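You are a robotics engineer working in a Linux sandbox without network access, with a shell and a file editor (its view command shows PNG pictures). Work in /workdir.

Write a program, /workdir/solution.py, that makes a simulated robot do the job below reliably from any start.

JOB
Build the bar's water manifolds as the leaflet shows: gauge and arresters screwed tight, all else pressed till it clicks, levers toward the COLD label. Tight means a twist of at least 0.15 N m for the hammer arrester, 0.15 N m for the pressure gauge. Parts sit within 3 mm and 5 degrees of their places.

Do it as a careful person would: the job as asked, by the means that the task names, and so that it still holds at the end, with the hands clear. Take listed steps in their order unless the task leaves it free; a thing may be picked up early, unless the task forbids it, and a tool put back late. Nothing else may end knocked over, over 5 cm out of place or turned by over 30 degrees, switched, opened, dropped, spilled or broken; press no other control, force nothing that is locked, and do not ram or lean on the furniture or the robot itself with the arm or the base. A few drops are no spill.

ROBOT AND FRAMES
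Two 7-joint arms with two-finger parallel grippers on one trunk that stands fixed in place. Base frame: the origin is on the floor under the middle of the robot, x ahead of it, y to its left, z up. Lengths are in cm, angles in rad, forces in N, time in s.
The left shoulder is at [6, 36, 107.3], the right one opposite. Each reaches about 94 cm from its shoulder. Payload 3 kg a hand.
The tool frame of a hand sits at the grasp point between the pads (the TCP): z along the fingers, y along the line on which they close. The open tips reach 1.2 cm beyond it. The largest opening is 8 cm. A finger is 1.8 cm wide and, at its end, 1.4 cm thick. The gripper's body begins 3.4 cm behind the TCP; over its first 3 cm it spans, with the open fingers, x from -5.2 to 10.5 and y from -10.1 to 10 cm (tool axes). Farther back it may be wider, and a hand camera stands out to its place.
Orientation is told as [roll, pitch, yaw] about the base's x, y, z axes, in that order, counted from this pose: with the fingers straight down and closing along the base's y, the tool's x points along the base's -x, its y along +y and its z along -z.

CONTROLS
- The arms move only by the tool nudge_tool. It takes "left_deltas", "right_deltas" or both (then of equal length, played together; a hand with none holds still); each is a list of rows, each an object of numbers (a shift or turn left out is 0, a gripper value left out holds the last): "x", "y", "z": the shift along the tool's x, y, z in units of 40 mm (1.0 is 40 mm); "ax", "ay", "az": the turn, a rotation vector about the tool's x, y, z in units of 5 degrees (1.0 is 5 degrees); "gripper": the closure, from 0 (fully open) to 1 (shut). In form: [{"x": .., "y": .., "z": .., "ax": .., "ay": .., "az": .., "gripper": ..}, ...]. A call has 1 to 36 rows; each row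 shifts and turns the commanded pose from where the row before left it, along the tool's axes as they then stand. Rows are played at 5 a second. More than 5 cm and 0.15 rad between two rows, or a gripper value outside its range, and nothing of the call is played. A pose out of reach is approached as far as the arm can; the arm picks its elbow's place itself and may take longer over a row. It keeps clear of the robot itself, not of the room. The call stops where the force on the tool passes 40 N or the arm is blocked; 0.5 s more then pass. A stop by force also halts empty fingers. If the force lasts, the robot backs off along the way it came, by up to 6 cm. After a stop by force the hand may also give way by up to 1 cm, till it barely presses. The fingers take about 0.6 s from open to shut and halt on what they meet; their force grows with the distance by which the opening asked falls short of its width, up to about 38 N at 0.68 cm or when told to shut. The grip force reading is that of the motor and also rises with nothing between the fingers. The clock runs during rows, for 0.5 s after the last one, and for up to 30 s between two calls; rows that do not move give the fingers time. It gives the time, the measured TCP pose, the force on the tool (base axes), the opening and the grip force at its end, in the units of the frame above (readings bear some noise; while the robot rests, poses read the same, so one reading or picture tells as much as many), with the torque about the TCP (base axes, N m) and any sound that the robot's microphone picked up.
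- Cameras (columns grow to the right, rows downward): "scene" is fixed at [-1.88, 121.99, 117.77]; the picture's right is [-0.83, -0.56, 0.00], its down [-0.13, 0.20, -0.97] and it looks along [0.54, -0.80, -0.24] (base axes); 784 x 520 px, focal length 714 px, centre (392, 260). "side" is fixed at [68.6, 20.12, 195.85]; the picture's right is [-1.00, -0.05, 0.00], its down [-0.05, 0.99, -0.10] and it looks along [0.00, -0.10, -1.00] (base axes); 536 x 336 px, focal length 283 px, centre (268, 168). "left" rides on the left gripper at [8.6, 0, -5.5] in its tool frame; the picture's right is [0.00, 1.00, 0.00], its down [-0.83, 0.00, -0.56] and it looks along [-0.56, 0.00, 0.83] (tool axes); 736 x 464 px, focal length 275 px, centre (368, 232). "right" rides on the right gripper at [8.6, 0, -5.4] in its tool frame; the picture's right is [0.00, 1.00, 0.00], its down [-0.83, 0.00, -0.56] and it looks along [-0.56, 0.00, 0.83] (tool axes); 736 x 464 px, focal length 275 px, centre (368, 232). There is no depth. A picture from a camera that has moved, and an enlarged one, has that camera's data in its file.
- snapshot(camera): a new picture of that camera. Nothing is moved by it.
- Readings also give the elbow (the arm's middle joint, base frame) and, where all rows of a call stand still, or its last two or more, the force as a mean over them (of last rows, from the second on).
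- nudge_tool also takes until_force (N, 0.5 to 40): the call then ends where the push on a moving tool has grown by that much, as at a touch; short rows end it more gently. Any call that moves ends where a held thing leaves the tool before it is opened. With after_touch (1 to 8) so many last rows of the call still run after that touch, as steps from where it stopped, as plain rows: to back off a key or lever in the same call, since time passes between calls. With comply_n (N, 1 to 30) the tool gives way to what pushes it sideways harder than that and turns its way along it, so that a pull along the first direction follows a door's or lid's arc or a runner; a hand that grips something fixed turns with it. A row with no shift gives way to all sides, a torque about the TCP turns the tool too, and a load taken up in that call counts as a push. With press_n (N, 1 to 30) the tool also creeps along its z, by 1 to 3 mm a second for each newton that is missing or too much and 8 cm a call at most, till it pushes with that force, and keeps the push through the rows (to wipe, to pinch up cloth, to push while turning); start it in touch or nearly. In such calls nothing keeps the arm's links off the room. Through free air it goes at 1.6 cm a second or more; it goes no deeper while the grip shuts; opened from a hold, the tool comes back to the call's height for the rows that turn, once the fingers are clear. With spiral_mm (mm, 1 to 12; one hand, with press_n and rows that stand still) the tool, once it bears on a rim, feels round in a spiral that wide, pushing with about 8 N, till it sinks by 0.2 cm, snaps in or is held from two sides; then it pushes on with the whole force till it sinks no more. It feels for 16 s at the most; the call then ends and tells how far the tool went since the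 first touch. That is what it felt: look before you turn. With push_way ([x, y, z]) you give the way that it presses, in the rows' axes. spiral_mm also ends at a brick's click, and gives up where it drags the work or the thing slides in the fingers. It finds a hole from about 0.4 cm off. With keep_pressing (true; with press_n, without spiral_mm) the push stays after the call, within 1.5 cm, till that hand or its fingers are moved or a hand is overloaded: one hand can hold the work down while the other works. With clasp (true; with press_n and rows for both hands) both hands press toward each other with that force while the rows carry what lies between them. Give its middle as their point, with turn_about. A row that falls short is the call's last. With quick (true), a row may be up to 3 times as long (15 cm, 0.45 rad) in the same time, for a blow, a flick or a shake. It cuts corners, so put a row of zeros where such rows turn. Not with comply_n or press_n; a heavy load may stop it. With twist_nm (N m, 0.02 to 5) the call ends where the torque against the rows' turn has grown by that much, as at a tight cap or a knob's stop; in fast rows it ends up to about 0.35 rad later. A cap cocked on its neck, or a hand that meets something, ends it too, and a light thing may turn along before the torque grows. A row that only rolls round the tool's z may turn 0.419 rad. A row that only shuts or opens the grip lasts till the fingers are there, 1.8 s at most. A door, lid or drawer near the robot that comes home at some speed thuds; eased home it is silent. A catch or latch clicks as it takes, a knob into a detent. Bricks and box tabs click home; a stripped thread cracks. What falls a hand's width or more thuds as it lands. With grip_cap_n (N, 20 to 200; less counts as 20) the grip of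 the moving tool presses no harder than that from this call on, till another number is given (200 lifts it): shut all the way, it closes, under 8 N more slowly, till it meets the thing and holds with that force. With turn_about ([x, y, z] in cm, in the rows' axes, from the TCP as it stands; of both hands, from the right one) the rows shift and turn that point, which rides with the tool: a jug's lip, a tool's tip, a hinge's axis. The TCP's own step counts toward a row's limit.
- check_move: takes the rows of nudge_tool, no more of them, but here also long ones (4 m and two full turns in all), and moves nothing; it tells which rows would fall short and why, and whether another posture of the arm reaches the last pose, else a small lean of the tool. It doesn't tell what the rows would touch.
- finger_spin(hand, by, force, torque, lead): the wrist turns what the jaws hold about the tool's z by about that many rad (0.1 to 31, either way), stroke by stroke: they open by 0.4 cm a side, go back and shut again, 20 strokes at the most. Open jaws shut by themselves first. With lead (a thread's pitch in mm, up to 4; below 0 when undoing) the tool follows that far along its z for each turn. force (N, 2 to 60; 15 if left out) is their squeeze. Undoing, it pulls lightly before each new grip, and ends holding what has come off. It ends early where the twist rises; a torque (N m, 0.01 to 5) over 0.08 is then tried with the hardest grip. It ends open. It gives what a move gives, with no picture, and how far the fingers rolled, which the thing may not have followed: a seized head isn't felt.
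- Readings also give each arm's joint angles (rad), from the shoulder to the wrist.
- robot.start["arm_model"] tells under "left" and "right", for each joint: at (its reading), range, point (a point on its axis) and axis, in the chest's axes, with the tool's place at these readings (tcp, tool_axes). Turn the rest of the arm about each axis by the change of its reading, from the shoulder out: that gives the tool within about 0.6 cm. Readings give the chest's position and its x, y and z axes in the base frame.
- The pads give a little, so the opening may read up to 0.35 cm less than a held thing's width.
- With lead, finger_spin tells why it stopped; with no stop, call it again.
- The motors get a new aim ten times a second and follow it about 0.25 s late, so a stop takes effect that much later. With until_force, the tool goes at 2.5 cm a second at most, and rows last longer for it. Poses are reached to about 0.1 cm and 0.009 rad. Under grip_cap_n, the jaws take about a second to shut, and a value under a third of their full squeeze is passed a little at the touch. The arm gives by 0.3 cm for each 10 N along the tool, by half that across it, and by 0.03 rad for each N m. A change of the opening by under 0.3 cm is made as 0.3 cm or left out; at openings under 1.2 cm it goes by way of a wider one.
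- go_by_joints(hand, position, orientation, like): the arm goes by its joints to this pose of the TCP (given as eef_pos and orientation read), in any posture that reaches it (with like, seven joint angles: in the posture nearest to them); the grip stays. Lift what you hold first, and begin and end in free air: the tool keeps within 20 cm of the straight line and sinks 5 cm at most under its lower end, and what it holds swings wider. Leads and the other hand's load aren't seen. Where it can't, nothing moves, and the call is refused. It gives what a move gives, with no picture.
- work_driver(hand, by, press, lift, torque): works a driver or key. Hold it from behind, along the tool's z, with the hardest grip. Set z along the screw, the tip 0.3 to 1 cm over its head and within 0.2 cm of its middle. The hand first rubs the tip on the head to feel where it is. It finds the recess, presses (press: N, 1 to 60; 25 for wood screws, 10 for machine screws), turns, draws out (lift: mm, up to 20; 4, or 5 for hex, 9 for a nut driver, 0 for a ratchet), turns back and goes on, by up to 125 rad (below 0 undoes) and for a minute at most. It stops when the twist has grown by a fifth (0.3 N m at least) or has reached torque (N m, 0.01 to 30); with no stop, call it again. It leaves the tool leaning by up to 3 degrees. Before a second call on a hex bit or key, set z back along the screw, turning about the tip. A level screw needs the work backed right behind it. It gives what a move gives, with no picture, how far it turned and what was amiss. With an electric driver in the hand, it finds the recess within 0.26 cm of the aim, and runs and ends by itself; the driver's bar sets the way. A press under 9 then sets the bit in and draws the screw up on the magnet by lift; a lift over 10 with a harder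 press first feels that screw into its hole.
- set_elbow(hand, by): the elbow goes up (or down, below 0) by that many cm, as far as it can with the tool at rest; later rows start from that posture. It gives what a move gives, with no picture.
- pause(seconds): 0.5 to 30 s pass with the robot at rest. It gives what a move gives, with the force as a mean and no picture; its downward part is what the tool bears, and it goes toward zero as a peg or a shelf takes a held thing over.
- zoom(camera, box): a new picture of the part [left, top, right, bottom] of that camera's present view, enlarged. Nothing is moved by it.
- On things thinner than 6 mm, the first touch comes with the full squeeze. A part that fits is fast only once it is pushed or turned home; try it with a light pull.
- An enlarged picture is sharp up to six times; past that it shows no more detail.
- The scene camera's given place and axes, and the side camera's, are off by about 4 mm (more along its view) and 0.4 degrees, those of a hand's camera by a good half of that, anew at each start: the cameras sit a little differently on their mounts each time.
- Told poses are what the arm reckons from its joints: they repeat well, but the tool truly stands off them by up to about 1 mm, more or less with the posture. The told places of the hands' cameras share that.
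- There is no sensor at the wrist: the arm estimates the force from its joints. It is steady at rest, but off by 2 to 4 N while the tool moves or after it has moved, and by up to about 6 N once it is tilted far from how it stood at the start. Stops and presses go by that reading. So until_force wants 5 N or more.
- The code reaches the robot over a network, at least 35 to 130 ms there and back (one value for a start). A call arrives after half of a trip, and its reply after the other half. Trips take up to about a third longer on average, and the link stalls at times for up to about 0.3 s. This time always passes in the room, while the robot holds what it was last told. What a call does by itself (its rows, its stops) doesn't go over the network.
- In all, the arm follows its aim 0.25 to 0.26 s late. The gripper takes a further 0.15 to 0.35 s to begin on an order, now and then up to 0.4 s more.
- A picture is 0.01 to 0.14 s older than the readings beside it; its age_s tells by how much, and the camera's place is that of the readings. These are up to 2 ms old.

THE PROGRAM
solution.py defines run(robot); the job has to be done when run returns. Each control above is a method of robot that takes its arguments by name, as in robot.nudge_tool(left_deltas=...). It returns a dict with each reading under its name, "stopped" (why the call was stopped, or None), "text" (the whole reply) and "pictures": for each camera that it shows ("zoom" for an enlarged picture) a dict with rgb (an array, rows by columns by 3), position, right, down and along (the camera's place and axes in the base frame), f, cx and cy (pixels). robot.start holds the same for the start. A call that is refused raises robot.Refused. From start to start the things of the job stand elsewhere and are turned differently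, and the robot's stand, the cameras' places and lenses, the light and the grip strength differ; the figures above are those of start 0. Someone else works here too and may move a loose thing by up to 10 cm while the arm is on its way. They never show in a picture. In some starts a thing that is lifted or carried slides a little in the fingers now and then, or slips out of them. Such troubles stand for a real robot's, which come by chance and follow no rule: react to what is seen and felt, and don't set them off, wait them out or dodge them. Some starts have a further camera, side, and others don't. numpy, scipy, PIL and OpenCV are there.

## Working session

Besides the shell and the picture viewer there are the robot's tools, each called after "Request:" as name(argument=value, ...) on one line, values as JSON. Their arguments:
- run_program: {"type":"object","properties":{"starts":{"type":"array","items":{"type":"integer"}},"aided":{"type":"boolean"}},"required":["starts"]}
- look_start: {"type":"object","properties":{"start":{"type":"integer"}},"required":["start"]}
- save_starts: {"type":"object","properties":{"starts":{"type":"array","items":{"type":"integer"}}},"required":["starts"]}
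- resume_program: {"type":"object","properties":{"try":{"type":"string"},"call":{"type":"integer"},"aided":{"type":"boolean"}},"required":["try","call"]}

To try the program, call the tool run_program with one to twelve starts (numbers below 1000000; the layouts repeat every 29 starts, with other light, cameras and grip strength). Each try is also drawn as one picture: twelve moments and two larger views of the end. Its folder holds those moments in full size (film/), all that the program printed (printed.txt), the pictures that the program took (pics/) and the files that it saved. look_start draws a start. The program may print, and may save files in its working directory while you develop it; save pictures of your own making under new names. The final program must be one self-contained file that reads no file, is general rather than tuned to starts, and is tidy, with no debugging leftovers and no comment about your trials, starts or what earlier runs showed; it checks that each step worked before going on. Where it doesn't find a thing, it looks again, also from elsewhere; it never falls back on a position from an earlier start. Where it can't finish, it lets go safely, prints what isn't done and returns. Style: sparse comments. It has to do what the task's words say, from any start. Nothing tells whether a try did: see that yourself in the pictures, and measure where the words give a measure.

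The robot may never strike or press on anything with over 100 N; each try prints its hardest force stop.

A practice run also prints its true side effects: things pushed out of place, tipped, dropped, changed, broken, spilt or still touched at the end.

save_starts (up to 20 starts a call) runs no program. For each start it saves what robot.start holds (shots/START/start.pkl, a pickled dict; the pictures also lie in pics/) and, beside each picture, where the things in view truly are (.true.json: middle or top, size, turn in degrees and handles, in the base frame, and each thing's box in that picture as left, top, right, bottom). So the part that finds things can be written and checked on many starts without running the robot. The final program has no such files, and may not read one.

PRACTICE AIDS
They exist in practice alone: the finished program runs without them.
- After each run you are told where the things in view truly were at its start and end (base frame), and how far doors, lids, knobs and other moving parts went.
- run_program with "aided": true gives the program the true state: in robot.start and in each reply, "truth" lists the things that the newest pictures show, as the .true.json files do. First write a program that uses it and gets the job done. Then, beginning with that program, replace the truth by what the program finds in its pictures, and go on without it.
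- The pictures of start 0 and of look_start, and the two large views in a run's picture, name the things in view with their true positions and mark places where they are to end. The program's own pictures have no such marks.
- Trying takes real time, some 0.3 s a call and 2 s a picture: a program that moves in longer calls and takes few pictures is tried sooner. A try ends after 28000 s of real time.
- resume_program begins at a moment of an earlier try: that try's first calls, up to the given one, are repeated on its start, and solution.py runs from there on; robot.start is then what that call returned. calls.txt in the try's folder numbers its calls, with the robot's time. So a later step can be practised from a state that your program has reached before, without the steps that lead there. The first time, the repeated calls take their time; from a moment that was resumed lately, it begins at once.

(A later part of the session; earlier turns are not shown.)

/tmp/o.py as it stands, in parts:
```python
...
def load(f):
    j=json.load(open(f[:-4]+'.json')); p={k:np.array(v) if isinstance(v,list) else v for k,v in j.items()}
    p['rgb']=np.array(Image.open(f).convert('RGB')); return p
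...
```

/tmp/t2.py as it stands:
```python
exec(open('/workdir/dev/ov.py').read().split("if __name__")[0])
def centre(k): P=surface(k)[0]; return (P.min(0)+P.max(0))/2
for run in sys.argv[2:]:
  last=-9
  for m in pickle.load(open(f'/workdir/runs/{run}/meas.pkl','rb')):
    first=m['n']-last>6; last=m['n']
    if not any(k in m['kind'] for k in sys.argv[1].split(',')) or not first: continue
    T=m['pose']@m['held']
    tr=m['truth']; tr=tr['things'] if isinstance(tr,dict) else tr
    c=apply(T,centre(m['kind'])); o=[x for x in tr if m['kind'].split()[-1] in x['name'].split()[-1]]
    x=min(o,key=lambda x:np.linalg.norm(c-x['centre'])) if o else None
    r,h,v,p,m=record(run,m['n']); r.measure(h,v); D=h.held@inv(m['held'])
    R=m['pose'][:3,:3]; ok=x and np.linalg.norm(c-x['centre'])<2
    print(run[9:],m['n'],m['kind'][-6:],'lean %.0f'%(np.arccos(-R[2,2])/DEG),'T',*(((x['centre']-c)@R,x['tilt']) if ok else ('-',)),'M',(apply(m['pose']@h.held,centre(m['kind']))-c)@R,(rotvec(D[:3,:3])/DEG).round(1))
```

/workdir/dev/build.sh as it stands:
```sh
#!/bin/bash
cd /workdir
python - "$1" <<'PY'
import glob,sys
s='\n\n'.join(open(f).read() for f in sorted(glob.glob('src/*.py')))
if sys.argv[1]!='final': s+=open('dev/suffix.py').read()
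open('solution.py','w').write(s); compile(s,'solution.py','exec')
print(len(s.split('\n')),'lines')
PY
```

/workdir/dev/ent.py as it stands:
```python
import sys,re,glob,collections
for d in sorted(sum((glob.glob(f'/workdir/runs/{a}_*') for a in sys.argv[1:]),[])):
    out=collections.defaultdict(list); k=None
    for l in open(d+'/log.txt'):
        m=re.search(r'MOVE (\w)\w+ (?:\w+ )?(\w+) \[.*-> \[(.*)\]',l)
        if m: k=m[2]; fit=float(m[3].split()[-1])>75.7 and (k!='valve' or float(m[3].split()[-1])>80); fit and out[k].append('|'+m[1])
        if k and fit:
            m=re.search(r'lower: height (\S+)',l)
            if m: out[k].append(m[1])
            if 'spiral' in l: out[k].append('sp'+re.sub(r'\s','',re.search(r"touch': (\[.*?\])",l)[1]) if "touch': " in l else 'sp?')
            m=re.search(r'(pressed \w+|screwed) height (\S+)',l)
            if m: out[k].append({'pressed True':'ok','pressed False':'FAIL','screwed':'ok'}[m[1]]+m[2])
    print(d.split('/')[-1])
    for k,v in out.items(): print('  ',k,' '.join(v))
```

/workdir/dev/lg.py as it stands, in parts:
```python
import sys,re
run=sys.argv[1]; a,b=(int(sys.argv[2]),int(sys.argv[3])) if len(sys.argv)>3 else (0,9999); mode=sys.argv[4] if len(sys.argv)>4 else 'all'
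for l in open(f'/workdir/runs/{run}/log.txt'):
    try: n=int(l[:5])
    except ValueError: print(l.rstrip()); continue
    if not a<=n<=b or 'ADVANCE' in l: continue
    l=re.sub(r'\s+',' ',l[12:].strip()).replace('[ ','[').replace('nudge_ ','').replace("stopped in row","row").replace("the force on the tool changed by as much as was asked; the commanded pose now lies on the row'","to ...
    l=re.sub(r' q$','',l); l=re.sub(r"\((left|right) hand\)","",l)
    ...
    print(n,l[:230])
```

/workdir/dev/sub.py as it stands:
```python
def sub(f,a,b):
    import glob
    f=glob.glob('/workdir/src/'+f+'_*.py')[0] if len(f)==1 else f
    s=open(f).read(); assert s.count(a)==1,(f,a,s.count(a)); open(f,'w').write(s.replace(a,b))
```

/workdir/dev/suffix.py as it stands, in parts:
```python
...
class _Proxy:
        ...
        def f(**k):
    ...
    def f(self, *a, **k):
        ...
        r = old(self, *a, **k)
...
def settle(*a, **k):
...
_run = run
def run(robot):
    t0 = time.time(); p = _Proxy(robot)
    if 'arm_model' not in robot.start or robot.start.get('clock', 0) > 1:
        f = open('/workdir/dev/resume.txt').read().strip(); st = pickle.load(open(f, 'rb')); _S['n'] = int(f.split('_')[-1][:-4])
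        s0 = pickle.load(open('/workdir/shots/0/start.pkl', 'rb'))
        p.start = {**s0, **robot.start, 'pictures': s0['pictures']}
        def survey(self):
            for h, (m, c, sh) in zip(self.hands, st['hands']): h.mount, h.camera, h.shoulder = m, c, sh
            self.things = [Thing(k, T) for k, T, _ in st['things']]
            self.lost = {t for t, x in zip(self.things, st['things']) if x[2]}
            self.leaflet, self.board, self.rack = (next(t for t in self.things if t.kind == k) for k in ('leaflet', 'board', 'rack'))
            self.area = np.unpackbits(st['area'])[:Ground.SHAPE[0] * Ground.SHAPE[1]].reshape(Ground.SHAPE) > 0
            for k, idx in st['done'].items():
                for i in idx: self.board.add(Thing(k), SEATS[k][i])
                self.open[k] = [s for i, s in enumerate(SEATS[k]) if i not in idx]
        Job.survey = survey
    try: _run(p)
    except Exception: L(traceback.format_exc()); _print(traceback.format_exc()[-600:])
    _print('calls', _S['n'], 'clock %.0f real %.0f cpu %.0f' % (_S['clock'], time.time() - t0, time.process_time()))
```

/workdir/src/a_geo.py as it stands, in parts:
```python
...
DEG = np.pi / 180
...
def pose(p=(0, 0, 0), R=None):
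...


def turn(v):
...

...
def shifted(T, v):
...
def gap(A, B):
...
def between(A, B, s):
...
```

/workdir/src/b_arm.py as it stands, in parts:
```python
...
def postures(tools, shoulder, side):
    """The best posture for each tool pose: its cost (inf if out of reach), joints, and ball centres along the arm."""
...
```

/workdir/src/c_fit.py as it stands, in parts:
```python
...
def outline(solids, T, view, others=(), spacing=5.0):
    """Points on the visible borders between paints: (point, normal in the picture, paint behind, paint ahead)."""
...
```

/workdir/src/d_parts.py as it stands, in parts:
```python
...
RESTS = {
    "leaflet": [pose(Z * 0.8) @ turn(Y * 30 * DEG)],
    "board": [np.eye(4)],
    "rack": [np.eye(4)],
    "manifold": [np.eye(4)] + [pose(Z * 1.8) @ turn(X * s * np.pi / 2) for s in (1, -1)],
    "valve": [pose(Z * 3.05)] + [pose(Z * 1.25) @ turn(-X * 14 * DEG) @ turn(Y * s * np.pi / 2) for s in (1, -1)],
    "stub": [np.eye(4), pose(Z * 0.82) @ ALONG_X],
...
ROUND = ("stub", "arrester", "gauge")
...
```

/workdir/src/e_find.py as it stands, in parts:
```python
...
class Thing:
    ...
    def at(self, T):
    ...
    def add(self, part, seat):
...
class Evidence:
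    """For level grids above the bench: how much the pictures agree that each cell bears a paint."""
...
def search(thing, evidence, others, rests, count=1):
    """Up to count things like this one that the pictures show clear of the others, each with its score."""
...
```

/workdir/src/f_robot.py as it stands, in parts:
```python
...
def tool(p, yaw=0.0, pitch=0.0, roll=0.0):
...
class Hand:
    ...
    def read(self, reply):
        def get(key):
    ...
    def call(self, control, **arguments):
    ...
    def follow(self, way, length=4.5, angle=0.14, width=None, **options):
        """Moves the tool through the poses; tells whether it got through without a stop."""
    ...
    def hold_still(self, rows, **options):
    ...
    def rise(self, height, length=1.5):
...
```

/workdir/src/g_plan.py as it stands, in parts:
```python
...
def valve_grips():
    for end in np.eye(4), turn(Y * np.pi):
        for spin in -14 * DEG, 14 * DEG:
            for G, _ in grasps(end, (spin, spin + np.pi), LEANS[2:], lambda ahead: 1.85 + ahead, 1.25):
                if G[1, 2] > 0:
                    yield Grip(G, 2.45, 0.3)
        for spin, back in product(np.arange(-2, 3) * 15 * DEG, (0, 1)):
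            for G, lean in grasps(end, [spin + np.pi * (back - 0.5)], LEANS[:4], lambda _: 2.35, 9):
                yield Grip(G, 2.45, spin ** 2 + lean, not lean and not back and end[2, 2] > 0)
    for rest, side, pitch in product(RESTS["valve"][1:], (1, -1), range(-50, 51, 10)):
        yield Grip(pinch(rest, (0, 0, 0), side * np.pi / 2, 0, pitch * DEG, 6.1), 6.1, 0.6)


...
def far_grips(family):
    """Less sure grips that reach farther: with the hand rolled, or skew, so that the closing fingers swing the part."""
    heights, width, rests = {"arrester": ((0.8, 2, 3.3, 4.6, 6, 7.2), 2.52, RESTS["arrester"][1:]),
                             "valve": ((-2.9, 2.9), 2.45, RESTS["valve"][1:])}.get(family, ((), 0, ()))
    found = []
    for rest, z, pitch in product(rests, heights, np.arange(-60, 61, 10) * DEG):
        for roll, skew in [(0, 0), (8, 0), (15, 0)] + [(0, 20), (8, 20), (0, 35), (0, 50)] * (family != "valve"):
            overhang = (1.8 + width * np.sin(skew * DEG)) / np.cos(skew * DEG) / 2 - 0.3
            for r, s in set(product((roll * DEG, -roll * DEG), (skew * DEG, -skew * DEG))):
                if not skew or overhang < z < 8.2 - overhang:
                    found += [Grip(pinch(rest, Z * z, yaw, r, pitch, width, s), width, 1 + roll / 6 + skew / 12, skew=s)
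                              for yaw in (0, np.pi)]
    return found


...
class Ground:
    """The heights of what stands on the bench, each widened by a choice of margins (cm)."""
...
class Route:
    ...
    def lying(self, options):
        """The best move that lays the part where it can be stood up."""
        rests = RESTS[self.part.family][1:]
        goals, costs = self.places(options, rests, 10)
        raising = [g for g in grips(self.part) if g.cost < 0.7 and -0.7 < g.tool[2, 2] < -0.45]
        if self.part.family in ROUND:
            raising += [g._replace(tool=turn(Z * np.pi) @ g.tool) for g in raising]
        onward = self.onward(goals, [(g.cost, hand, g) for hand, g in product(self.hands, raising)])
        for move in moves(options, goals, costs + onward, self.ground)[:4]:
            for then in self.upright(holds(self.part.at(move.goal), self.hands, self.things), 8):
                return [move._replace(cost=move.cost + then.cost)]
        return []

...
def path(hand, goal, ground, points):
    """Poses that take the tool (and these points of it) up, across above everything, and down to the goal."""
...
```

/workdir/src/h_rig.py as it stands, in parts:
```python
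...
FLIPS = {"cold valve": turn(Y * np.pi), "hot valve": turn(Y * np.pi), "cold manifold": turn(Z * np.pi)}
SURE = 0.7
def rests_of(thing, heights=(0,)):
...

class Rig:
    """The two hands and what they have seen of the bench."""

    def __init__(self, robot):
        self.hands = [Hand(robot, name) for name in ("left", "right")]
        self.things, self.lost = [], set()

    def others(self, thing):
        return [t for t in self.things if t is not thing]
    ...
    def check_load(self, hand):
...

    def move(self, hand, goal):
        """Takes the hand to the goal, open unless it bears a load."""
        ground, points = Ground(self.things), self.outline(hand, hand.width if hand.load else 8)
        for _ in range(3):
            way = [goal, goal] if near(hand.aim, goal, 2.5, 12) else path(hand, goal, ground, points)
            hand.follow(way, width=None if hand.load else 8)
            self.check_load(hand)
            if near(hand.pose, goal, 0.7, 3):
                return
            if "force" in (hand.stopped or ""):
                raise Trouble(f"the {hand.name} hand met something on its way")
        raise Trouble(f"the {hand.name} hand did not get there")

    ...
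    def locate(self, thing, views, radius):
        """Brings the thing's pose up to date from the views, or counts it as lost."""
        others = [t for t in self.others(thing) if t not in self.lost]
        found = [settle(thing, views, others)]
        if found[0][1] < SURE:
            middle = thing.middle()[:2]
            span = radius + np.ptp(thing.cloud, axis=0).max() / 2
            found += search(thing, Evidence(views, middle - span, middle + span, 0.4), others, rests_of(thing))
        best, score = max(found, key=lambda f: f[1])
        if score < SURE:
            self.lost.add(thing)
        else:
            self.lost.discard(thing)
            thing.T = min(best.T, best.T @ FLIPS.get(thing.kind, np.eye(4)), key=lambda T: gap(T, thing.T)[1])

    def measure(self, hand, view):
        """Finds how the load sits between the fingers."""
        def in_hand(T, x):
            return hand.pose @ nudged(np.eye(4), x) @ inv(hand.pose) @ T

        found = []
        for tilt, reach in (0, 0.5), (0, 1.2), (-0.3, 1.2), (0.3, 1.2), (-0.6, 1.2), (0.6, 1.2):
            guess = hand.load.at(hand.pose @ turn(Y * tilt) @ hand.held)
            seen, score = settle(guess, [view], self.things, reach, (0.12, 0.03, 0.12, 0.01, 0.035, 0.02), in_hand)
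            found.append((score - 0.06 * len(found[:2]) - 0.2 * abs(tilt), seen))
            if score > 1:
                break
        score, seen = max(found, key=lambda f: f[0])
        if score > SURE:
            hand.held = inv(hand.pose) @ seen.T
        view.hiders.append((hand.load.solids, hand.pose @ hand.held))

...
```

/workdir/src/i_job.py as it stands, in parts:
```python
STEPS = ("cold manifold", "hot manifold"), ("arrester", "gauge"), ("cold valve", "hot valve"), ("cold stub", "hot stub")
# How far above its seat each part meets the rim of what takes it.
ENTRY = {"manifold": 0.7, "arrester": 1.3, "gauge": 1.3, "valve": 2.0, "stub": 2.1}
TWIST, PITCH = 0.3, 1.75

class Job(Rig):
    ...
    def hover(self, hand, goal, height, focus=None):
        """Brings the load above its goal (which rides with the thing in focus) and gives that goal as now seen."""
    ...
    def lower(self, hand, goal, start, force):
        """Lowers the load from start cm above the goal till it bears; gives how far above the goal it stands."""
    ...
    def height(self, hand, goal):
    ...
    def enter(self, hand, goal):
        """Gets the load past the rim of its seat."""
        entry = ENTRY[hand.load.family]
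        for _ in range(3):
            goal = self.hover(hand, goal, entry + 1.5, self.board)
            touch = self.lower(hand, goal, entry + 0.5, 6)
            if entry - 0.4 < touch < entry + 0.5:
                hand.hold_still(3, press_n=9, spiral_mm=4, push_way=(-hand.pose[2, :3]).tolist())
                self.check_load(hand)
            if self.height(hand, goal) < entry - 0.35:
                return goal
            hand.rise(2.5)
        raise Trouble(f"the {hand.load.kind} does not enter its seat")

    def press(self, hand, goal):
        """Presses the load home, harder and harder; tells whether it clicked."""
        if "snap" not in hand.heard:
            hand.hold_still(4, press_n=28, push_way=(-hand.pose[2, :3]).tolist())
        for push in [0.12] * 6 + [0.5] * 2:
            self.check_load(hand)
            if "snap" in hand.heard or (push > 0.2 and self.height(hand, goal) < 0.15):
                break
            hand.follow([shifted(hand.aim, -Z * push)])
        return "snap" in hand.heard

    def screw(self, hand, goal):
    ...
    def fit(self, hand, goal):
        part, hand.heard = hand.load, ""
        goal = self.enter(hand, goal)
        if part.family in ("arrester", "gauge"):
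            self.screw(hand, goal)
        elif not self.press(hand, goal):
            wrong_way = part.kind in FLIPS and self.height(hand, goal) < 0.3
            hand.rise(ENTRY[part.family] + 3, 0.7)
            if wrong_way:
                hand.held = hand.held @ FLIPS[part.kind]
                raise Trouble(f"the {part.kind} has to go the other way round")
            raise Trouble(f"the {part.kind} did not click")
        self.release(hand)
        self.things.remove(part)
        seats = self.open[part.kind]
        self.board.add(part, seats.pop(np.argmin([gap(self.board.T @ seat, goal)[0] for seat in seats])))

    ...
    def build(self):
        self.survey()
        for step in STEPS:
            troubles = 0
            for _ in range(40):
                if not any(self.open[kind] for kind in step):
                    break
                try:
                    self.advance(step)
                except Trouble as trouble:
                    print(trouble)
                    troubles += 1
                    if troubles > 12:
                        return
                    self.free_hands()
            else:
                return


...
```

View /tmp/a.png

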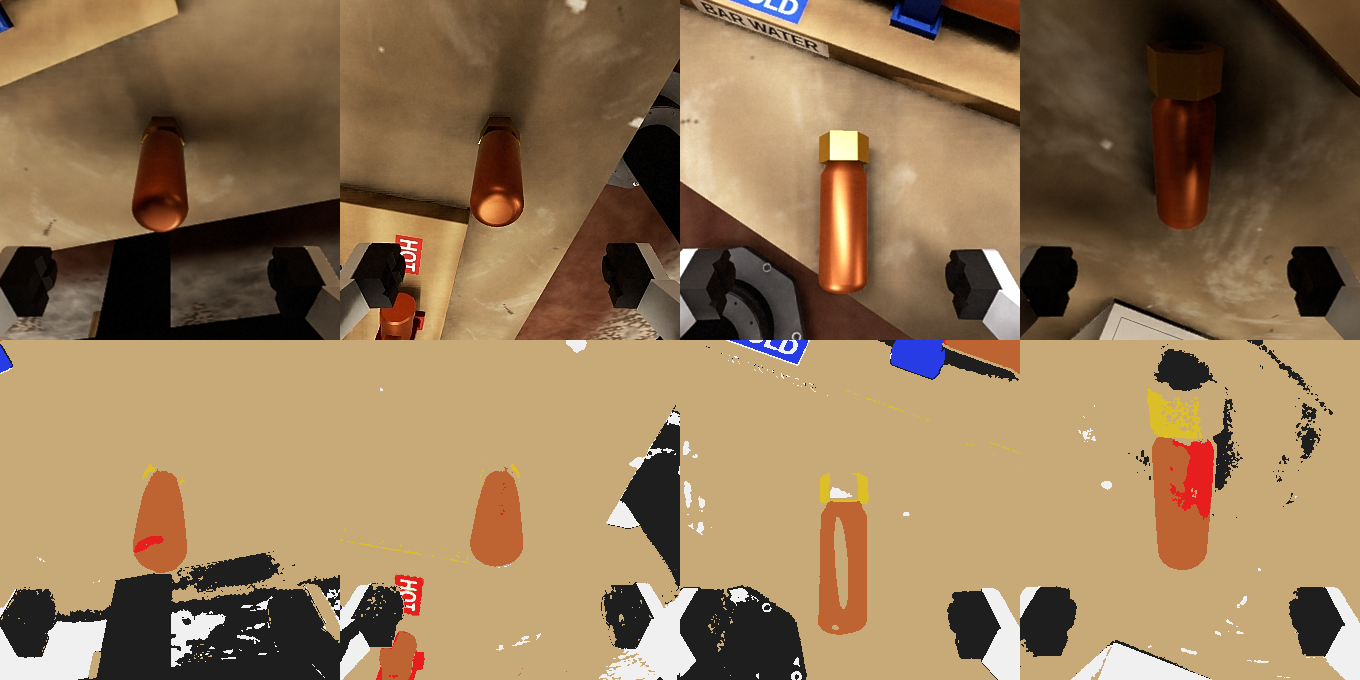

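```bash
cd /workdir; python - <<'E'
exec(open('/workdir/dev/sub.py').read())
sub('d','''    "valve": [pose(Z * 3.05)] + [pose(Z * 1.25) @ turn(-X * 14 * DEG) @ turn(Y * s * np.pi / 2) for s in (1, -1)],''',
'''    "valve": [pose(Z * 3.05), *(pose(Z * 1.25) @ turn(-X * 14 * DEG) @ turn(Y * s * np.pi / 2) for s in (1, -1)),
              pose(Z * 3.05) @ turn(Y * np.pi)],''')
sub('g','product(RESTS["valve"][1:], (1, -1)','product(RESTS["valve"][1:3], (1, -1)')
sub('g','2.45, RESTS["valve"][1:])}','2.45, RESTS["valve"][1:3])}')
sub('g','rests = RESTS[self.part.family][1:]\n','rests = RESTS[self.part.family][1:3]\n')
sub('h','''    def move(self, hand, goal):
        """Takes the hand to the goal, open unless it bears a load."""
        ground, points = Ground(self.things), self.outline(hand, hand.width if hand.load else 8)
        for _ in range(3):
            way =''','''    def unwind(self, hand, ground, points):
        """Brings the arm into its plain posture, high above the bench."""
        clear = tool((58, 38 * hand.side, 112))
        if hand.pose[2, 3] < 106:
            above = between(hand.aim, pose(clear[:3, 3], hand.aim[:3, :3]), 0.5)
            hand.follow(path(hand, shifted(above, Z * (110 - above[2, 3])), ground, points))
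            self.check_load(hand)
        if hand.pose[2, 3] > 101:
            like = postures(clear[None], hand.shoulder, hand.side)[1][0]
            hand.call("go_by_joints", position=clear[:3, 3].tolist(), orientation=[0.0] * 3, like=like.tolist())
            self.check_load(hand)

    def move(self, hand, goal):
        """Takes the hand to the goal, open unless it bears a load."""
        ground, points = Ground(self.things), self.outline(hand, hand.width if hand.load else 8)
        for attempt in range(3):
            if attempt == 2 or (np.abs(hand.joints[[0, 2]]).sum() > 3.3 and not hand.load and goal is not hand.parking):
                self.unwind(hand, ground, points)
            way =''')
sub('h','''        found = [settle(thing, views, others)]
        if found[0][1] < SURE:
            middle = thing.middle()[:2]
            span = radius + np.ptp(thing.cloud, axis=0).max() / 2
            found += search(thing, Evidence(views, middle - span, middle + span, 0.4), others, rests_of(thing))
        best, score = max(found, key=lambda f: f[1])
        if score < SURE:
            self.lost.add(thing)
        else:
            self.lost.discard(thing)
            thing.T = min(best.T, best.T @ FLIPS.get(thing.kind, np.eye(4)), key=lambda T: gap(T, thing.T)[1])
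''','''        best, score = (thing, 0) if thing in self.lost else settle(thing, views, others)
        found = [(best, score + 0.15)]
        if score < SURE:
            middle = thing.middle()[:2]
            span = radius + np.ptp(thing.cloud, axis=0).max() / 2
            found += search(thing, Evidence(views, middle - span, middle + span, 0.4), others, rests_of(thing))
        best, score = max(found, key=lambda f: f[1])
        if score < SURE:
            self.lost.add(thing)
        else:
            self.lost.discard(thing)
            thing.T = aligned(best, thing.T)
''')
sub('h','''class Rig:''','''def aligned(thing, T):
    """Of the poses in which the thing looks the same, the one nearest to T."""
    if thing.family in ROUND:
        R = thing.T[:3, :3].T @ T[:3, :3]
        return thing.T @ turn(Z * np.arctan2(R[1, 0] - R[0, 1], R[0, 0] + R[1, 1]))
    return min(thing.T, thing.T @ FLIPS.get(thing.kind, np.eye(4)), key=lambda other: gap(other, T)[1])


class Rig:''')
sub('h','''        found = []
        for tilt, reach in (0, 0.5), (0, 1.2), (-0.3, 1.2), (0.3, 1.2), (-0.6, 1.2), (0.6, 1.2):
            guess = hand.load.at(hand.pose @ turn(Y * tilt) @ hand.held)
            seen, score = settle(guess, [view], self.things, reach, (0.12, 0.03, 0.12, 0.01, 0.035, 0.02), in_hand)
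            found.append((score - 0.06 * len(found[:2]) - 0.2 * abs(tilt), seen))
            if score > 1:
                break
        score, seen = max(found, key=lambda f: f[0])
        if score > SURE:
''','''        def attempt(tilt, reach, sigma):
            guess = hand.load.at(hand.pose @ turn(Y * tilt) @ hand.held)
            return settle(guess, [view], self.things, reach, sigma, in_hand)

        firm = 0.001 if hand.load.kind == "arrester" else 0.005
        seen, score = attempt(0, 0.5, (0.05, 0.03, 0.012, 0.01, firm, 0.02))
        for tilt in 0, -0.3, 0.3, -0.6, 0.6:
            slid, better = attempt(tilt, 1.2, (0.12, 0.03, 0.12, 0.01, 0.035, 0.02))
            if better - 0.1 - 0.2 * abs(tilt) > score:
                seen, score = slid, better - 0.1
            if score > 0.95:
                break
        if score > 0.6:
''')
sub('i','''# How far above its seat each part meets the rim of what takes it.
ENTRY = {"manifold": 0.7, "arrester": 1.3, "gauge": 1.3, "valve": 2.0, "stub": 2.1}
''','''# How far above its seat each part meets the rim of what takes it, and below what height it has passed the rim.
ENTRY = {"manifold": (0.7, 0.4), "arrester": (1.3, 0.95), "gauge": (1.3, 0.95), "valve": (2.0, 1.5), "stub": (2.1, 1.2)}
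PROBES = [0.09 * i ** 0.5 * np.array([1.3 * np.cos(2.4 * i), np.sin(2.4 * i), 0]) for i in range(1, 16)]
''')
sub('i','''        entry = ENTRY[hand.load.family]
        for _ in range(3):
            goal = self.hover(hand, goal, entry + 1.5, self.board)
            touch = self.lower(hand, goal, entry + 0.5, 6)
            if entry - 0.4 < touch < entry + 0.5:
                hand.hold_still(3, press_n=9, spiral_mm=4, push_way=(-hand.pose[2, :3]).tolist())
                self.check_load(hand)
            if self.height(hand, goal) < entry - 0.35:
                return goal
            hand.rise(2.5)
''','''        rim, inside = ENTRY[hand.load.family]
        for attempt in range(3):
            goal = self.hover(hand, goal, rim + 1.5, self.board)
            touch = self.lower(hand, goal, rim + 0.5, 6)
            if inside < touch < rim + 0.5 and not attempt and hand.load.family != "stub":
                hand.hold_still(3, press_n=9, spiral_mm=4, push_way=(-hand.pose[2, :3]).tolist())
                self.check_load(hand)
            elif inside < touch < rim + 0.5:
                for probe in PROBES:
                    hand.rise(0.5)
                    if self.lower(hand, shifted(goal, hand.pose[:3, :3] @ probe), touch + 0.4, 6) < inside:
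                        break
            if self.height(hand, goal) < inside:
                return goal
            hand.rise(2.5)
''')
sub('i','''        if "snap" not in hand.heard:
            hand.hold_still(4, press_n=28, push_way=(-hand.pose[2, :3]).tolist())
        for push in [0.12] * 6 + [0.5] * 2:
            self.check_load(hand)
            if "snap" in hand.heard or (push > 0.2 and self.height(hand, goal) < 0.15):
                break
            hand.follow([shifted(hand.aim, -Z * push)])
        return "snap" in hand.heard
''','''        for force in 16, 22, 28:
            if "snap" not in hand.heard:
                hand.hold_still(5, press_n=force, push_way=(-hand.pose[2, :3]).tolist())
                self.check_load(hand)
        if "snap" not in hand.heard and self.height(hand, goal) > 0.08:
            hand.follow([shifted(hand.aim, -Z * 1.8)], 0.1)
        return "snap" in hand.heard
''')
sub('i','hand.rise(ENTRY[part.family] + 3, 0.7)','hand.rise(5, 0.7)')
sub('i','for _ in range(40):','for _ in range(70):')
sub('i','troubles > 12','troubles > 20')
sub('dev/suffix.py','''    try: _run(p)
''','''    try:
        _run(p)
        if 'truth' in robot.start:
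            T = {}
            for c in [c for c in ('scene', 'side') if c in robot.start['pictures']]:
                t = robot.snapshot(camera=c)['truth']
                for x in (t['things'] if isinstance(t, dict) else t): T[x['name'], tuple(x['centre'])] = x
            pickle.dump(list(T.values()), open('end.pkl', 'wb'))
''')
E
python /tmp/t2.py arrester 022_start1 022_start2 022_start10 022_start15 | tr -s ' ' | grep "lean 0"; python dev/ov.py 022_start1:331 022_start1:495 022_start1:379 022_start1:337 022_start1:501 022_start1:516 022_start1:479
```

```text
1 129 rester lean 0 T - M [-0.33 0.02 -0.08] [ 0.1 -5.9 0. ]
1 155 rester lean 0 T [ 0.02 0.16 -0.06] 0 M [-0.01 0.06 -0. ] [-0.8 0. 0.1]
2 152 rester lean 0 T [-0.16 -0.04 -0.07] 0 M [-0.09 0.02 0. ] [ 0.5 -0. 0.1]
2 196 rester lean 0 T - M [0.03 0.04 0.16] [ 0. -2.2 0.3]
2 222 rester lean 0 T - M [-0.06 0.01 -0. ] [ 0.1 -0. 0.1]
10 137 rester lean 0 T [-0.18 -0.01 0.05] 1 M [-0.03 0.02 0.01] [-0.4 -0. 0.2]
10 166 rester lean 0 T - M [-0.06 0.03 -0. ] [-0.1 -0. -0. ]
15 131 rester lean 0 T [-0.11 0.04 -0.03] 1 M [-0.12 0.04 -0. ] [-0.1 -0. -0.1]
15 158 rester lean 0 T - M [-0.01 0.05 -0.02] [-0.2 0. 0.1]
022_start1:331 [-0.11  0.01 -0.01] [ 0.13  0.05 -0.  ]
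022_start1:495 [0.03 0.03 0.  ] [-0.33 -0.04 -0.02]
022_start1:379 [-0.07  0.03  0.08] [-0.09 -0.07  0.02]
022_start1:337 [-0.17 -0.   -0.03] [-0.58  0.42 -0.02]
022_start1:501 [-0.17 -0.   -0.02] [-0.23  0.01 -0.03]
022_start1:516 [ 0.09 -0.01 -1.41] [ 0.58 -2.21  0.23]
022_start1:479 [ 0.07  0.01 -0.67] [0.55 0.51 0.6 ]
```

```bash
cd /workdir; sed -i 's/^if __name__==.__main__.:$/_st=settle\ndef settle(*a,**k):\n    x=_st(*a,**k); VERB and print("%.2f"%x[1],end=" "); return x\nVERB=False\nif __name__=="__main__":\n    VERB=True/' dev/ov.py; python dev/ov.py 022_start1:129 022_start2:196 022_start1:155; python -c "
from PIL import Image
i=Image.open('/tmp/a.png'); i.resize((i.width*3//5,i.height*3//5),Image.LANCZOS).save('/tmp/a.png')"
```

```text
1.09 1.19 022_start1:129 [-0.07  0.03 -0.07] [ 0.12 -5.88  0.02]
0.84 1.07 022_start2:196 [0.03 0.03 0.06] [ 0.03 -2.17  0.3 ]
0.97 0.99 022_start1:155 [-0.01  0.02 -0.  ] [-0.8   0.    0.12]
```

View /tmp/a.png

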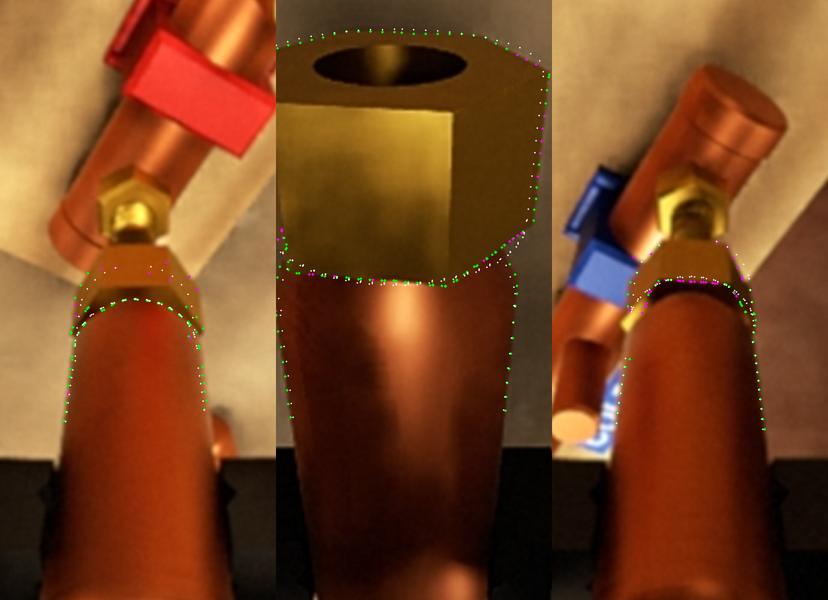

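```bash
cd /workdir; python - <<'E'
exec(open('/workdir/dev/sub.py').read())
sub('h','''            slid, better = attempt(tilt, 1.2, (0.12, 0.03, 0.12, 0.01, 0.035, 0.02))
            if better - 0.1 - 0.2 * abs(tilt) > score:
                seen, score = slid, better - 0.1
            if score > 0.95:
                break
''','''            if score < 1:
                slid, better = attempt(tilt, 1.2, (0.12, 0.03, 0.12, 0.01, 0.035, 0.02))
                if better - 0.1 - 0.2 * abs(tilt) > score:
                    seen, score = slid, better
''')
E
dev/build.sh
```

```text
1654 lines
```

Request:
run_program(starts=[4,5,6,7], aided=true)

```text
start 4: the program ran to its end; ended at 1392 s after 529 calls; force stops 0; side effects: none; picture: runs/023_start4/film.png
truly, at the start (base frame, cm): manifold board middle [69.8, 4.3, 75.3], turned -90.0 degrees; hot manifold middle [82.0, 44.4, 75.8], turned 92.0 degrees; hot valve middle [57.8, 28.0, 75.1], turned 50.0 degrees; pipe stub middle [81.7, -25.3, 79.0], turned -116.0 degrees; hot valve middle [66.4, 48.0, 75.1], turned 67.0 degrees; pipe stub middle [73.7, -28.1, 79.0], turned -116.0 degrees; hot valve middle [72.7, 37.0, 75.1], turned -97.0 degrees; pipe stub middle [76.5, -36.1, 79.0], turned -116.0 degrees; hammer arrester middle [50.0, -14.5, 75.3], turned -115.0 degrees; cold manifold middle [51.7, 7.5, 77.3], turned -100.0 degrees; cold valve middle [76.9, 28.2, 75.1], turned 83.0 degrees; pipe stub middle [76.3, -22.7, 79.0], turned -116.0 degrees; cold valve middle [52.0, 44.1, 75.1], turned 26.0 degrees; pipe stub middle [79.1, -30.7, 79.0], turned -116.0 degrees; cold valve middle [52.5, 35.8, 75.1], turned 75.0 degrees; pipe stub middle [71.1, -33.5, 79.0], turned -116.0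 degrees
truly, at the end (base frame, cm): manifold board middle [61.9, 2.4, 75.3], turned -86.0 degrees; hot manifold middle [66.1, -0.6, 79.1], turned -86.0 degrees; hot valve middle [65.3, 2.6, 83.4], turned -86.0 degrees; pipe stub middle [65.9, 2.7, 88.6], turned -116.0 degrees; hot valve middle [65.6, -2.9, 83.4], turned -88.0 degrees; pipe stub middle [66.3, -2.8, 88.6], turned -116.0 degrees; hot valve middle [64.9, 8.1, 83.4], turned -86.0 degrees; pipe stub middle [65.6, 8.1, 88.6], turned -116.0 degrees; hammer arrester middle [58.7, -10.0, 84.5], turned 113.0 degrees; cold manifold middle [57.9, 2.2, 79.1], turned -87.0 degrees; cold valve middle [57.6, -3.4, 83.4], turned -85.0 degrees; pipe stub middle [58.0, 2.2, 88.6], turned -117.0 degrees; cold valve middle [57.3, 2.1, 83.4], turned -88.0 degrees; pipe stub middle [58.3, -3.3, 88.6], turned -116.0 degrees; cold valve middle [57.0, 7.6, 83.4], turned -88.0 degrees; pipe stub middle [57.6, 7.7, 88.6], turned -117.0 degrees
108: the arrester slipped out of the right hand
240: the cold valve slipped out of the left hand
399: the cold valve slipped out of the left hand
527: Both manifolds are built.
calls 527 clock 1392 real 1089 cpu 53

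start 5: the program ran to its end; ended at 1529 s after 554 calls; force stops 1, the hardest at 42 N; side effects: none; picture: runs/023_start5/film.png
truly, at the start (base frame, cm): manifold board middle [73.6, 9.8, 75.3], turned -85.0 degrees; hot manifold middle [89.5, 47.1, 75.8], turned -14.0 degrees; hot valve middle [61.9, 37.0, 75.1], turned 121.0 degrees; pipe stub middle [79.3, -15.8, 79.0], turned -77.0 degrees; hot valve middle [91.9, 30.2, 75.1], turned -137.0 degrees; pipe stub middle [74.8, -23.0, 79.0], turned -77.0 degrees; hot valve middle [70.4, 44.3, 75.1], turned 82.0 degrees; pipe stub middle [82.0, -27.5, 79.0], turned -77.0 degrees; hammer arrester middle [64.5, -33.8, 75.3], turned -136.0 degrees; cold manifold middle [58.3, 6.8, 77.3], turned -96.0 degrees; cold valve middle [50.6, 27.7, 75.1], turned 64.0 degrees; pipe stub middle [73.5, -17.2, 79.0], turned -77.0 degrees; cold valve middle [61.7, 44.7, 75.1], turned -53.0 degrees; pipe stub middle [80.7, -21.7, 79.0], turned -77.0 degrees; cold valve middle [56.2, 59.9, 75.1], turned -114.0 degrees; pipe stub middle [76.2, -28.9, 79.0], turned -77.0 degrees
truly, at the end (base frame, cm): manifold board middle [67.1, 14.4, 75.3], turned -114.0 degrees; hot manifold middle [69.4, 9.8, 79.1], turned -114.0 degrees; hot valve middle [70.2, 13.1, 83.4], turned -113.0 degrees; pipe stub middle [70.8, 12.9, 88.6], turned -54.0 degrees; hot valve middle [67.9, 8.0, 83.4], turned -113.0 degrees; pipe stub middle [68.5, 7.8, 88.6], turned -84.0 degrees; hot valve middle [73.5, 17.4, 83.4], turned 47.0 degrees; pipe stub middle [73.1, 17.8, 88.6], turned -69.0 degrees; hammer arrester middle [65.7, 1.7, 84.5], turned -96.0 degrees; cold manifold middle [63.4, 16.1, 79.1], turned -114.0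 degrees; cold valve middle [65.1, 21.4, 83.4], turned -114.0 degrees; pipe stub middle [63.5, 16.1, 88.6], turned -69.0 degrees; cold valve middle [64.1, 16.2, 83.4], turned 102.0 degrees; pipe stub middle [61.2, 11.1, 88.6], turned -85.0 degrees; cold valve middle [60.6, 11.3, 83.4], turned -113.0 degrees; pipe stub middle [65.7, 21.1, 88.6], turned -55.0 degrees
204: the cold valve has to go the other way round
208: something is in the way under the cold valve
212: something is in the way under the cold valve
216: something is in the way under the cold valve
252: the cold valve has to go the other way round
274: the cold valve has been moved
276: the cold valve has been moved
278: the cold valve has been moved
310: the hot valve has been moved
552: Both manifolds are built.
calls 552 clock 1529 real 1232 cpu 55

start 6: the program ran to its end; ended at 1163 s after 396 calls; force stops 1, the hardest at 50 N; side effects: none; picture: runs/023_start6/film.png
truly, at the start (base frame, cm): manifold board middle [73.4, -6.1, 75.3], turned -91.0 degrees; hot manifold middle [68.4, 32.0, 75.8], turned -88.0 degrees; hot valve middle [47.8, 1.5, 75.1], turned -68.0 degrees; pipe stub middle [72.1, -31.2, 79.0], turned -91.0 degrees; hot valve middle [52.9, 13.0, 75.1], turned -13.0 degrees; pipe stub middle [66.0, -37.1, 79.0], turned -91.0 degrees; hot valve middle [53.4, 34.5, 75.1], turned 7.0 degrees; pipe stub middle [71.9, -43.2, 79.0], turned -91.0 degrees; hammer arrester middle [89.2, -35.4, 75.3], turned 1.0 degrees; cold manifold middle [59.5, -6.7, 77.3], turned 89.0 degrees; cold valve middle [51.7, 45.2, 75.1], turned 59.0 degrees; pipe stub middle [66.1, -31.1, 79.0], turned -91.0 degrees; cold valve middle [84.4, 28.0, 75.1], turned -93.0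 degrees; pipe stub middle [72.0, -37.2, 79.0], turned -91.0 degrees; cold valve middle [53.8, 25.0, 75.1], turned 129.0 degrees; pipe stub middle [65.9, -43.1, 79.0], turned -91.0 degrees
truly, at the end (base frame, cm): manifold board middle [67.6, -4.6, 75.3], turned -93.0 degrees; hot manifold middle [71.4, -8.0, 79.1], turned -92.0 degrees; hot valve middle [71.0, -4.7, 83.5], turned -91.0 degrees; pipe stub middle [72.1, -31.2, 79.0], turned -91.0 degrees; hot valve middle [51.7, 1.9, 77.0], turned 89.0 degrees; pipe stub middle [66.0, -37.1, 79.0], turned -91.0 degrees; hot valve middle [71.2, 0.8, 83.4], turned -93.0 degrees; pipe stub middle [71.9, -43.2, 79.0], turned -91.0 degrees; hammer arrester middle [71.1, -16.9, 84.5], turned 113.0 degrees; cold manifold middle [63.6, -4.4, 79.1], turned -93.0 degrees; cold valve middle [63.0, -4.4, 83.5], turned -91.0 degrees; pipe stub middle [66.1, -31.1, 79.0], turned -91.0 degrees; cold valve middle [62.7, -9.9, 83.4], turned -91.0 degrees; pipe stub middle [56.1, -30.0, 78.2], turned -90.0 degrees; cold valve middle [63.2, 1.1, 83.4], turned -92.0 degrees; pipe stub middle [65.9, -43.1, 79.0], turned -91.0 degrees
46: the cold manifold has to go the other way round
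347: the hot valve slipped out of the left hand
380: the hot valve has to go the other way round
386: no way to go on with cold valve or hot valve
388: no way to go on with cold valve or hot valve
390: no way to go on with cold valve or hot valve
392: no way to go on with cold valve or hot valve
392: no way to go on with cold valve or hot valve
392: no way to go on with cold valve or hot valve
392: no way to go on with cold valve or hot valve
392: no way to go on with cold valve or hot valve
392: no way to go on with cold valve or hot valve
392: no way to go on with cold valve or hot valve
394: Not fitted: 3 x cold stub, 1 x hot valve, 3 x hot stub
calls 394 clock 1163 real 924 cpu 55

start 7: the program ran to its end; ended at 669 s after 206 calls; force stops 0; side effects: none; picture: runs/023_start7/film.png
truly, at the start (base frame, cm): manifold board middle [72.2, -3.7, 75.3], turned -90.0 degrees; hot manifold middle [83.5, 24.5, 75.8], turned 175.0 degrees; hot valve middle [64.5, 24.2, 75.1], turned 138.0 degrees; pipe stub middle [76.0, -29.6, 79.0], turned -80.0 degrees; hot valve middle [49.8, 23.6, 75.1], turned -74.0 degrees; pipe stub middle [71.1, -36.6, 79.0], turned -80.0 degrees; hot valve middle [50.1, 30.2, 75.1], turned -102.0 degrees; pipe stub middle [78.1, -41.4, 79.0], turned -80.0 degrees; hammer arrester middle [86.5, -26.1, 75.3], turned 103.0 degrees; cold manifold middle [54.8, -9.3, 77.3], turned 86.0 degrees; cold valve middle [53.5, 10.1, 75.1], turned 85.0 degrees; pipe stub middle [70.1, -30.7, 79.0], turned -80.0 degrees; cold valve middle [50.1, 43.4, 75.1], turned -59.0 degrees; pipe stub middle [77.0, -35.5, 79.0], turned -80.0 degrees; cold valve middle [61.5, 36.6, 75.1], turned 143.0 degrees; pipe stub middle [72.2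, -42.5, 79.0], turned -80.0 degrees
truly, at the end (base frame, cm): manifold board middle [64.5, -1.8, 75.3], turned -92.0 degrees; hot manifold middle [68.3, -5.2, 79.1], turned -92.0 degrees; hot valve middle [64.5, 24.2, 75.1], turned 138.0 degrees; pipe stub middle [76.0, -29.6, 79.0], turned -80.0 degrees; hot valve middle [49.8, 23.6, 75.1], turned -74.0 degrees; pipe stub middle [71.1, -36.6, 79.0], turned -80.0 degrees; hot valve middle [50.1, 30.2, 75.1], turned -102.0 degrees; pipe stub middle [60.0, -28.0, 78.2], turned -75.0 degrees; hammer arrester middle [60.0, -13.8, 84.5], turned -92.0 degrees; cold manifold middle [60.5, -1.6, 79.1], turned -92.0 degrees; cold valve middle [73.6, 24.2, 75.1], turned 150.0 degrees; pipe stub middle [70.1, -30.7, 79.0], turned -80.0 degrees; cold valve middle [50.1, 43.4, 75.1], turned -59.0 degrees; pipe stub middle [62.1, -34.1, 78.2], turned -75.0 degrees; cold valve middle [61.5, 36.6, 75.1], turned 143.0 degrees; pipe stub middle [56.1, -31.9, 78.2], turned -75.0 degrees
59: the cold manifold has to go the other way round
196: no way to go on with arrester or gauge
198: no way to go on with arrester or gauge
200: no way to go on with arrester or gauge
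202: no way to go on with arrester or gauge
202: no way to go on with arrester or gauge
202: no way to go on with arrester or gauge
202: no way to go on with arrester or gauge
202: no way to go on with arrester or gauge
202: no way to go on with arrester or gauge
202: no way to go on with arrester or gauge
202: no way to go on with arrester or gauge
202: no way to go on with arrester or gauge
204: Not fitted: 1 x arrester, 3 x cold valve, 3 x cold stub, 3 x hot valve, 3 x hot stub
calls 204 clock 669 real 490 cpu 45
```

```bash
cd /workdir; python dev/ent.py 023; python dev/lg.py 023_start5 190 222 all | cut -c1-190
```

```text
023_start4
   manifold |r 0.14 ok0.01 |l 0.05 |l 0.44 sp[-0.02,0.09,-0.01] ok0.04
   gauge |r 0.63 ok0.14
   arrester |l 0.72 ok0.06 |r 0.60 ok0.01
   valve |l 1.22 ok-0.06 |l 1.17 ok-0.01 |l 1.01 ok-0.06 |l 0.96 ok-0.09 |l 1.18 ok-0.13 |l 1.11 ok0.00
   stub |r 0.14 ok-0.02 |r 0.24 ok-0.01 |r 0.16 ok-0.01 |r 0.17 ok-0.02 |r 0.11 ok-0.04 |r 0.02 ok-0.14
023_start5
   manifold |l 0.12 ok-0.01 |l 0.12 ok-0.05
   gauge |r 0.79 ok0.34
   arrester |r 0.88 ok0.58 |r 0.87 ok0.40
   valve |l 0.65 ok0.00 |l 1.10 FAIL0.15 2.08 2.00 1.96 |l -0.05 FAIL-0.06 -0.05 |l |l |l |l 1.27 ok-0.02 |l |l 1.18 ok-0.06 |l 1.19 ok-0.06 |l 1.23 ok-0.02 |l 1.22 ok-0.03
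   stub |r 0.19 ok0.03 |r 0.22 ok0.07 |r 1.88 0.16 ok-0.02 |r 1.85 1.86 2.02 1.92 2.10 2.02 0.16 ok0.01 |r 2.06 0.14 ok0.00 |l 0.20 ok0.03
023_start6
   manifold |r 0.17 FAIL-0.02 0.02 |r 0.14 ok0.04 |r 0.21 ok0.09
   gauge |r 0.87 ok0.02
   arrester |r 0.77 ok0.17 |r 1.38 sp[0.02,-0.38,-0.55] ok0.09
   valve |l 1.91 sp[0.04,0.02,-0.69] ok0.07 |l 1.89 sp[0.04,0.02,-0.64] ok0.17 |l 1.05 ok-0.31 |l 2.10 sp[-0.31,0.32,-1.3] ok0.23 |l 1.95 sp[-0.11,0.07,-1.36] ok-0.02 |r -0.02 FAIL-0.02 -0.01
023_start7
   manifold |r 0.23 FAIL-0.07 0.00 |r 0.15 ok0.02 |r 0.14 ok0.01
   arrester |r 0.69 ok0.19
   gauge |r 0.70 ok0.06
190 l 2 [60.04, 54.26, 84.46] F [-0.4, 1.5, 1.7] w 7.99
191 pic 38 left
191 locate cold valve [1.08] [59.9 54.03 77.05] moved [-0.12 0.1 0. ] 0.7 TRUE [0.11 0.02 -0.05] tilt 0/0
192 l 4 [59.9, 54.28, 83.35] F [0.2, 3.0, 0.2] w 4.0
193 l 9 {uf: 9} [59.9, 54.28, 79.43] F [0.4, 0.8, 1.1] w 4.0 q [-0.08 0.55 -0.23 2.12 0.25 0.5 0.54]
194 l 1 [59.93, 54.27, 79.42] F [1.0, 1.1, 1.2] w 2.51
195 l 4 [59.88, 54.24, 82.93] F [0.6, 2.6, -0.9] w 2.51
196 l 20 [51.92, 9.05, 89.08] F [-0.2, 2.5, 1.2] w 2.51 q [0.4 0.24 0.13 2.28 -0.06 0.64 0.13]
197 pic 39 left
197 in hand [1.17] [0.03 0.03 0.01] [0.1 -0.03 0.88] TRUE [0.14 -0.03 -0.01] tilt 0/0
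197 locate board [1.1] [55.52 8.69 77.16] moved [-0.02 0.01 0. ] 0.0 TRUE [0.03 -0.03 0.07] tilt 0/0
198 l 3 [51.94, 9.04, 88.35] F [0.1, 1.3, 1.1] w 2.51
199 l 17 {uf: 6} [51.91, 9.06, 86.9] F [0.4, 0.8, -0.6] w 2.51 q [0.41 0.28 0.12 2.28 -0.07 0.59 0.14] STOP row 10 : touchs line, as far along as t
199 lower: height 1.10
199 entered: height 1.10 off [-0.02 0.01]
200 l 5 {'press_n': 16, 'push_way': [-0.01, -0.0, 1.0]} [51.96, 9.05, 86.39] F [-5.6, 2.7, 13.5] w 2.51
201 l 5 {'press_n': 22, 'push_way': [-0.01, -0.0, 1.0]} [52.06, 9.03, 86.26] F [-4.8, 4.1, 20.2] w 2.51
202 l 5 {'press_n': 28, 'push_way': [-0.0, -0.0, 1.0]} [52.09, 9.0, 86.23] F [-6.6, 5.4, 26.8] w 2.51
203 l 18 [52.16, 9.01, 85.95] F [-4.6, 1.3, 2.3] w 2.51 q [0.41 0.3 0.12 2.29 -0.08 0.54 0.14] STOP row 11 : the force on the tool passed its limit at 42 N (the readings are from after the s
203 pressed False height 0.15
204 l 8 [52.22, 9.0, 90.82] F [0.0, 1.8, -18.5] w 2.51
204 !! the cold valve has to go the other way round
205 l 10 [72.32, 15.92, 82.4] F [-0.7, 0.9, 0.0] w 2.44 q [0.24 0.75 0.07 1.62 -0.07 0.77 -0.17]
206 pic 40 left
206 in hand [0.4, 0.4, 0.36, 0.5, 0.36, 0.41] [-0. -0. 0.] [0. 0. 0.] TRUE [-0.46 0.37 -0.31] tilt 14/179
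207 l 4 [72.61, 16.03, 81.68] F [-6.3, 5.4, 28.8] w 2.39
208 l 16 {uf: 5} [72.58, 16.0, 81.49] F [-1.9, 2.0, 1.2] w 2.41 q [0.23 0.78 0.07 1.59 -0.06 0.78 -0.18] STOP row 3 : touchs line, as far along as th
208 lower: height 2.08
208 !! something is in the way under the cold valve
209 l 2 [72.25, 15.95, 82.46] F [-1.2, 2.7, 1.1] w 2.41
210 pic 41 left
210 in hand [0.44, 0.42, 0.41, 0.46, 0.31, 0.41] [-0. -0. 0.] [0. 0. 0.] TRUE [-0.66 0.51 0.22] tilt 16/180
211 l 4 [72.56, 15.83, 81.41] F [-3.8, 1.3, 24.0] w 2.41
212 l 15 {uf: 5} [72.56, 15.84, 81.41] F [-1.6, 1.2, 2.4] w 2.41 q [0.23 0.78 0.07 1.59 -0.07 0.77 -0.18] STOP row 3 : touchs line, as far along as th
212 lower: height 2.00
212 !! something is in the way under the cold valve
213 l 2 [72.23, 15.99, 82.42] F [-1.2, 0.5, -0.2] w 2.41
214 pic 42 left
214 in hand [0.43, 0.45, 0.39, 0.46, 0.33, 0.38] [-0. -0. 0.] [0. 0. 0.] TRUE [-0.74 0.56 0.26] tilt 19/180
215 l 4 [72.57, 15.81, 81.38] F [-3.5, 2.3, 24.5] w 2.41
216 l 14 {uf: 5} [72.52, 15.84, 81.37] F [-2.7, 2.3, 2.0] w 2.41 q [0.24 0.78 0.07 1.6 -0.07 0.76 -0.17] STOP row 3 : touchs line, as far along as th
216 lower: height 1.96
216 !! something is in the way under the cold valve
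217 l 18 [58.2, 54.27, 80.9] F [-1.5, -0.4, 0.1] w 2.39 q [-0.17 0.47 -0.16 2.2 0.14 0.48 -0.15]
218 l 18 {uf: 6} [58.19, 54.3, 79.66] F [-2.8, 0.4, 1.5] w 2.39 q [-0.17 0.5 -0.15 2.19 0.15 0.46 -0.16] STOP row 6 : touchs line, as far along as th
219 l 1 [58.19, 54.3, 79.66] F [-2.6, 0.1, 1.6] w 3.91
220 l 3 [58.22, 54.31, 83.66] F [-0.1, 0.6, 1.3] w 3.91
221 l 22 [61.5, 60.35, 91.62] F [-1.3, 1.3, 0.4] w 7.99 q [-0.61 0.37 0.2 2. -0.1 0.78 -2.44]
222 pic 43 left
```

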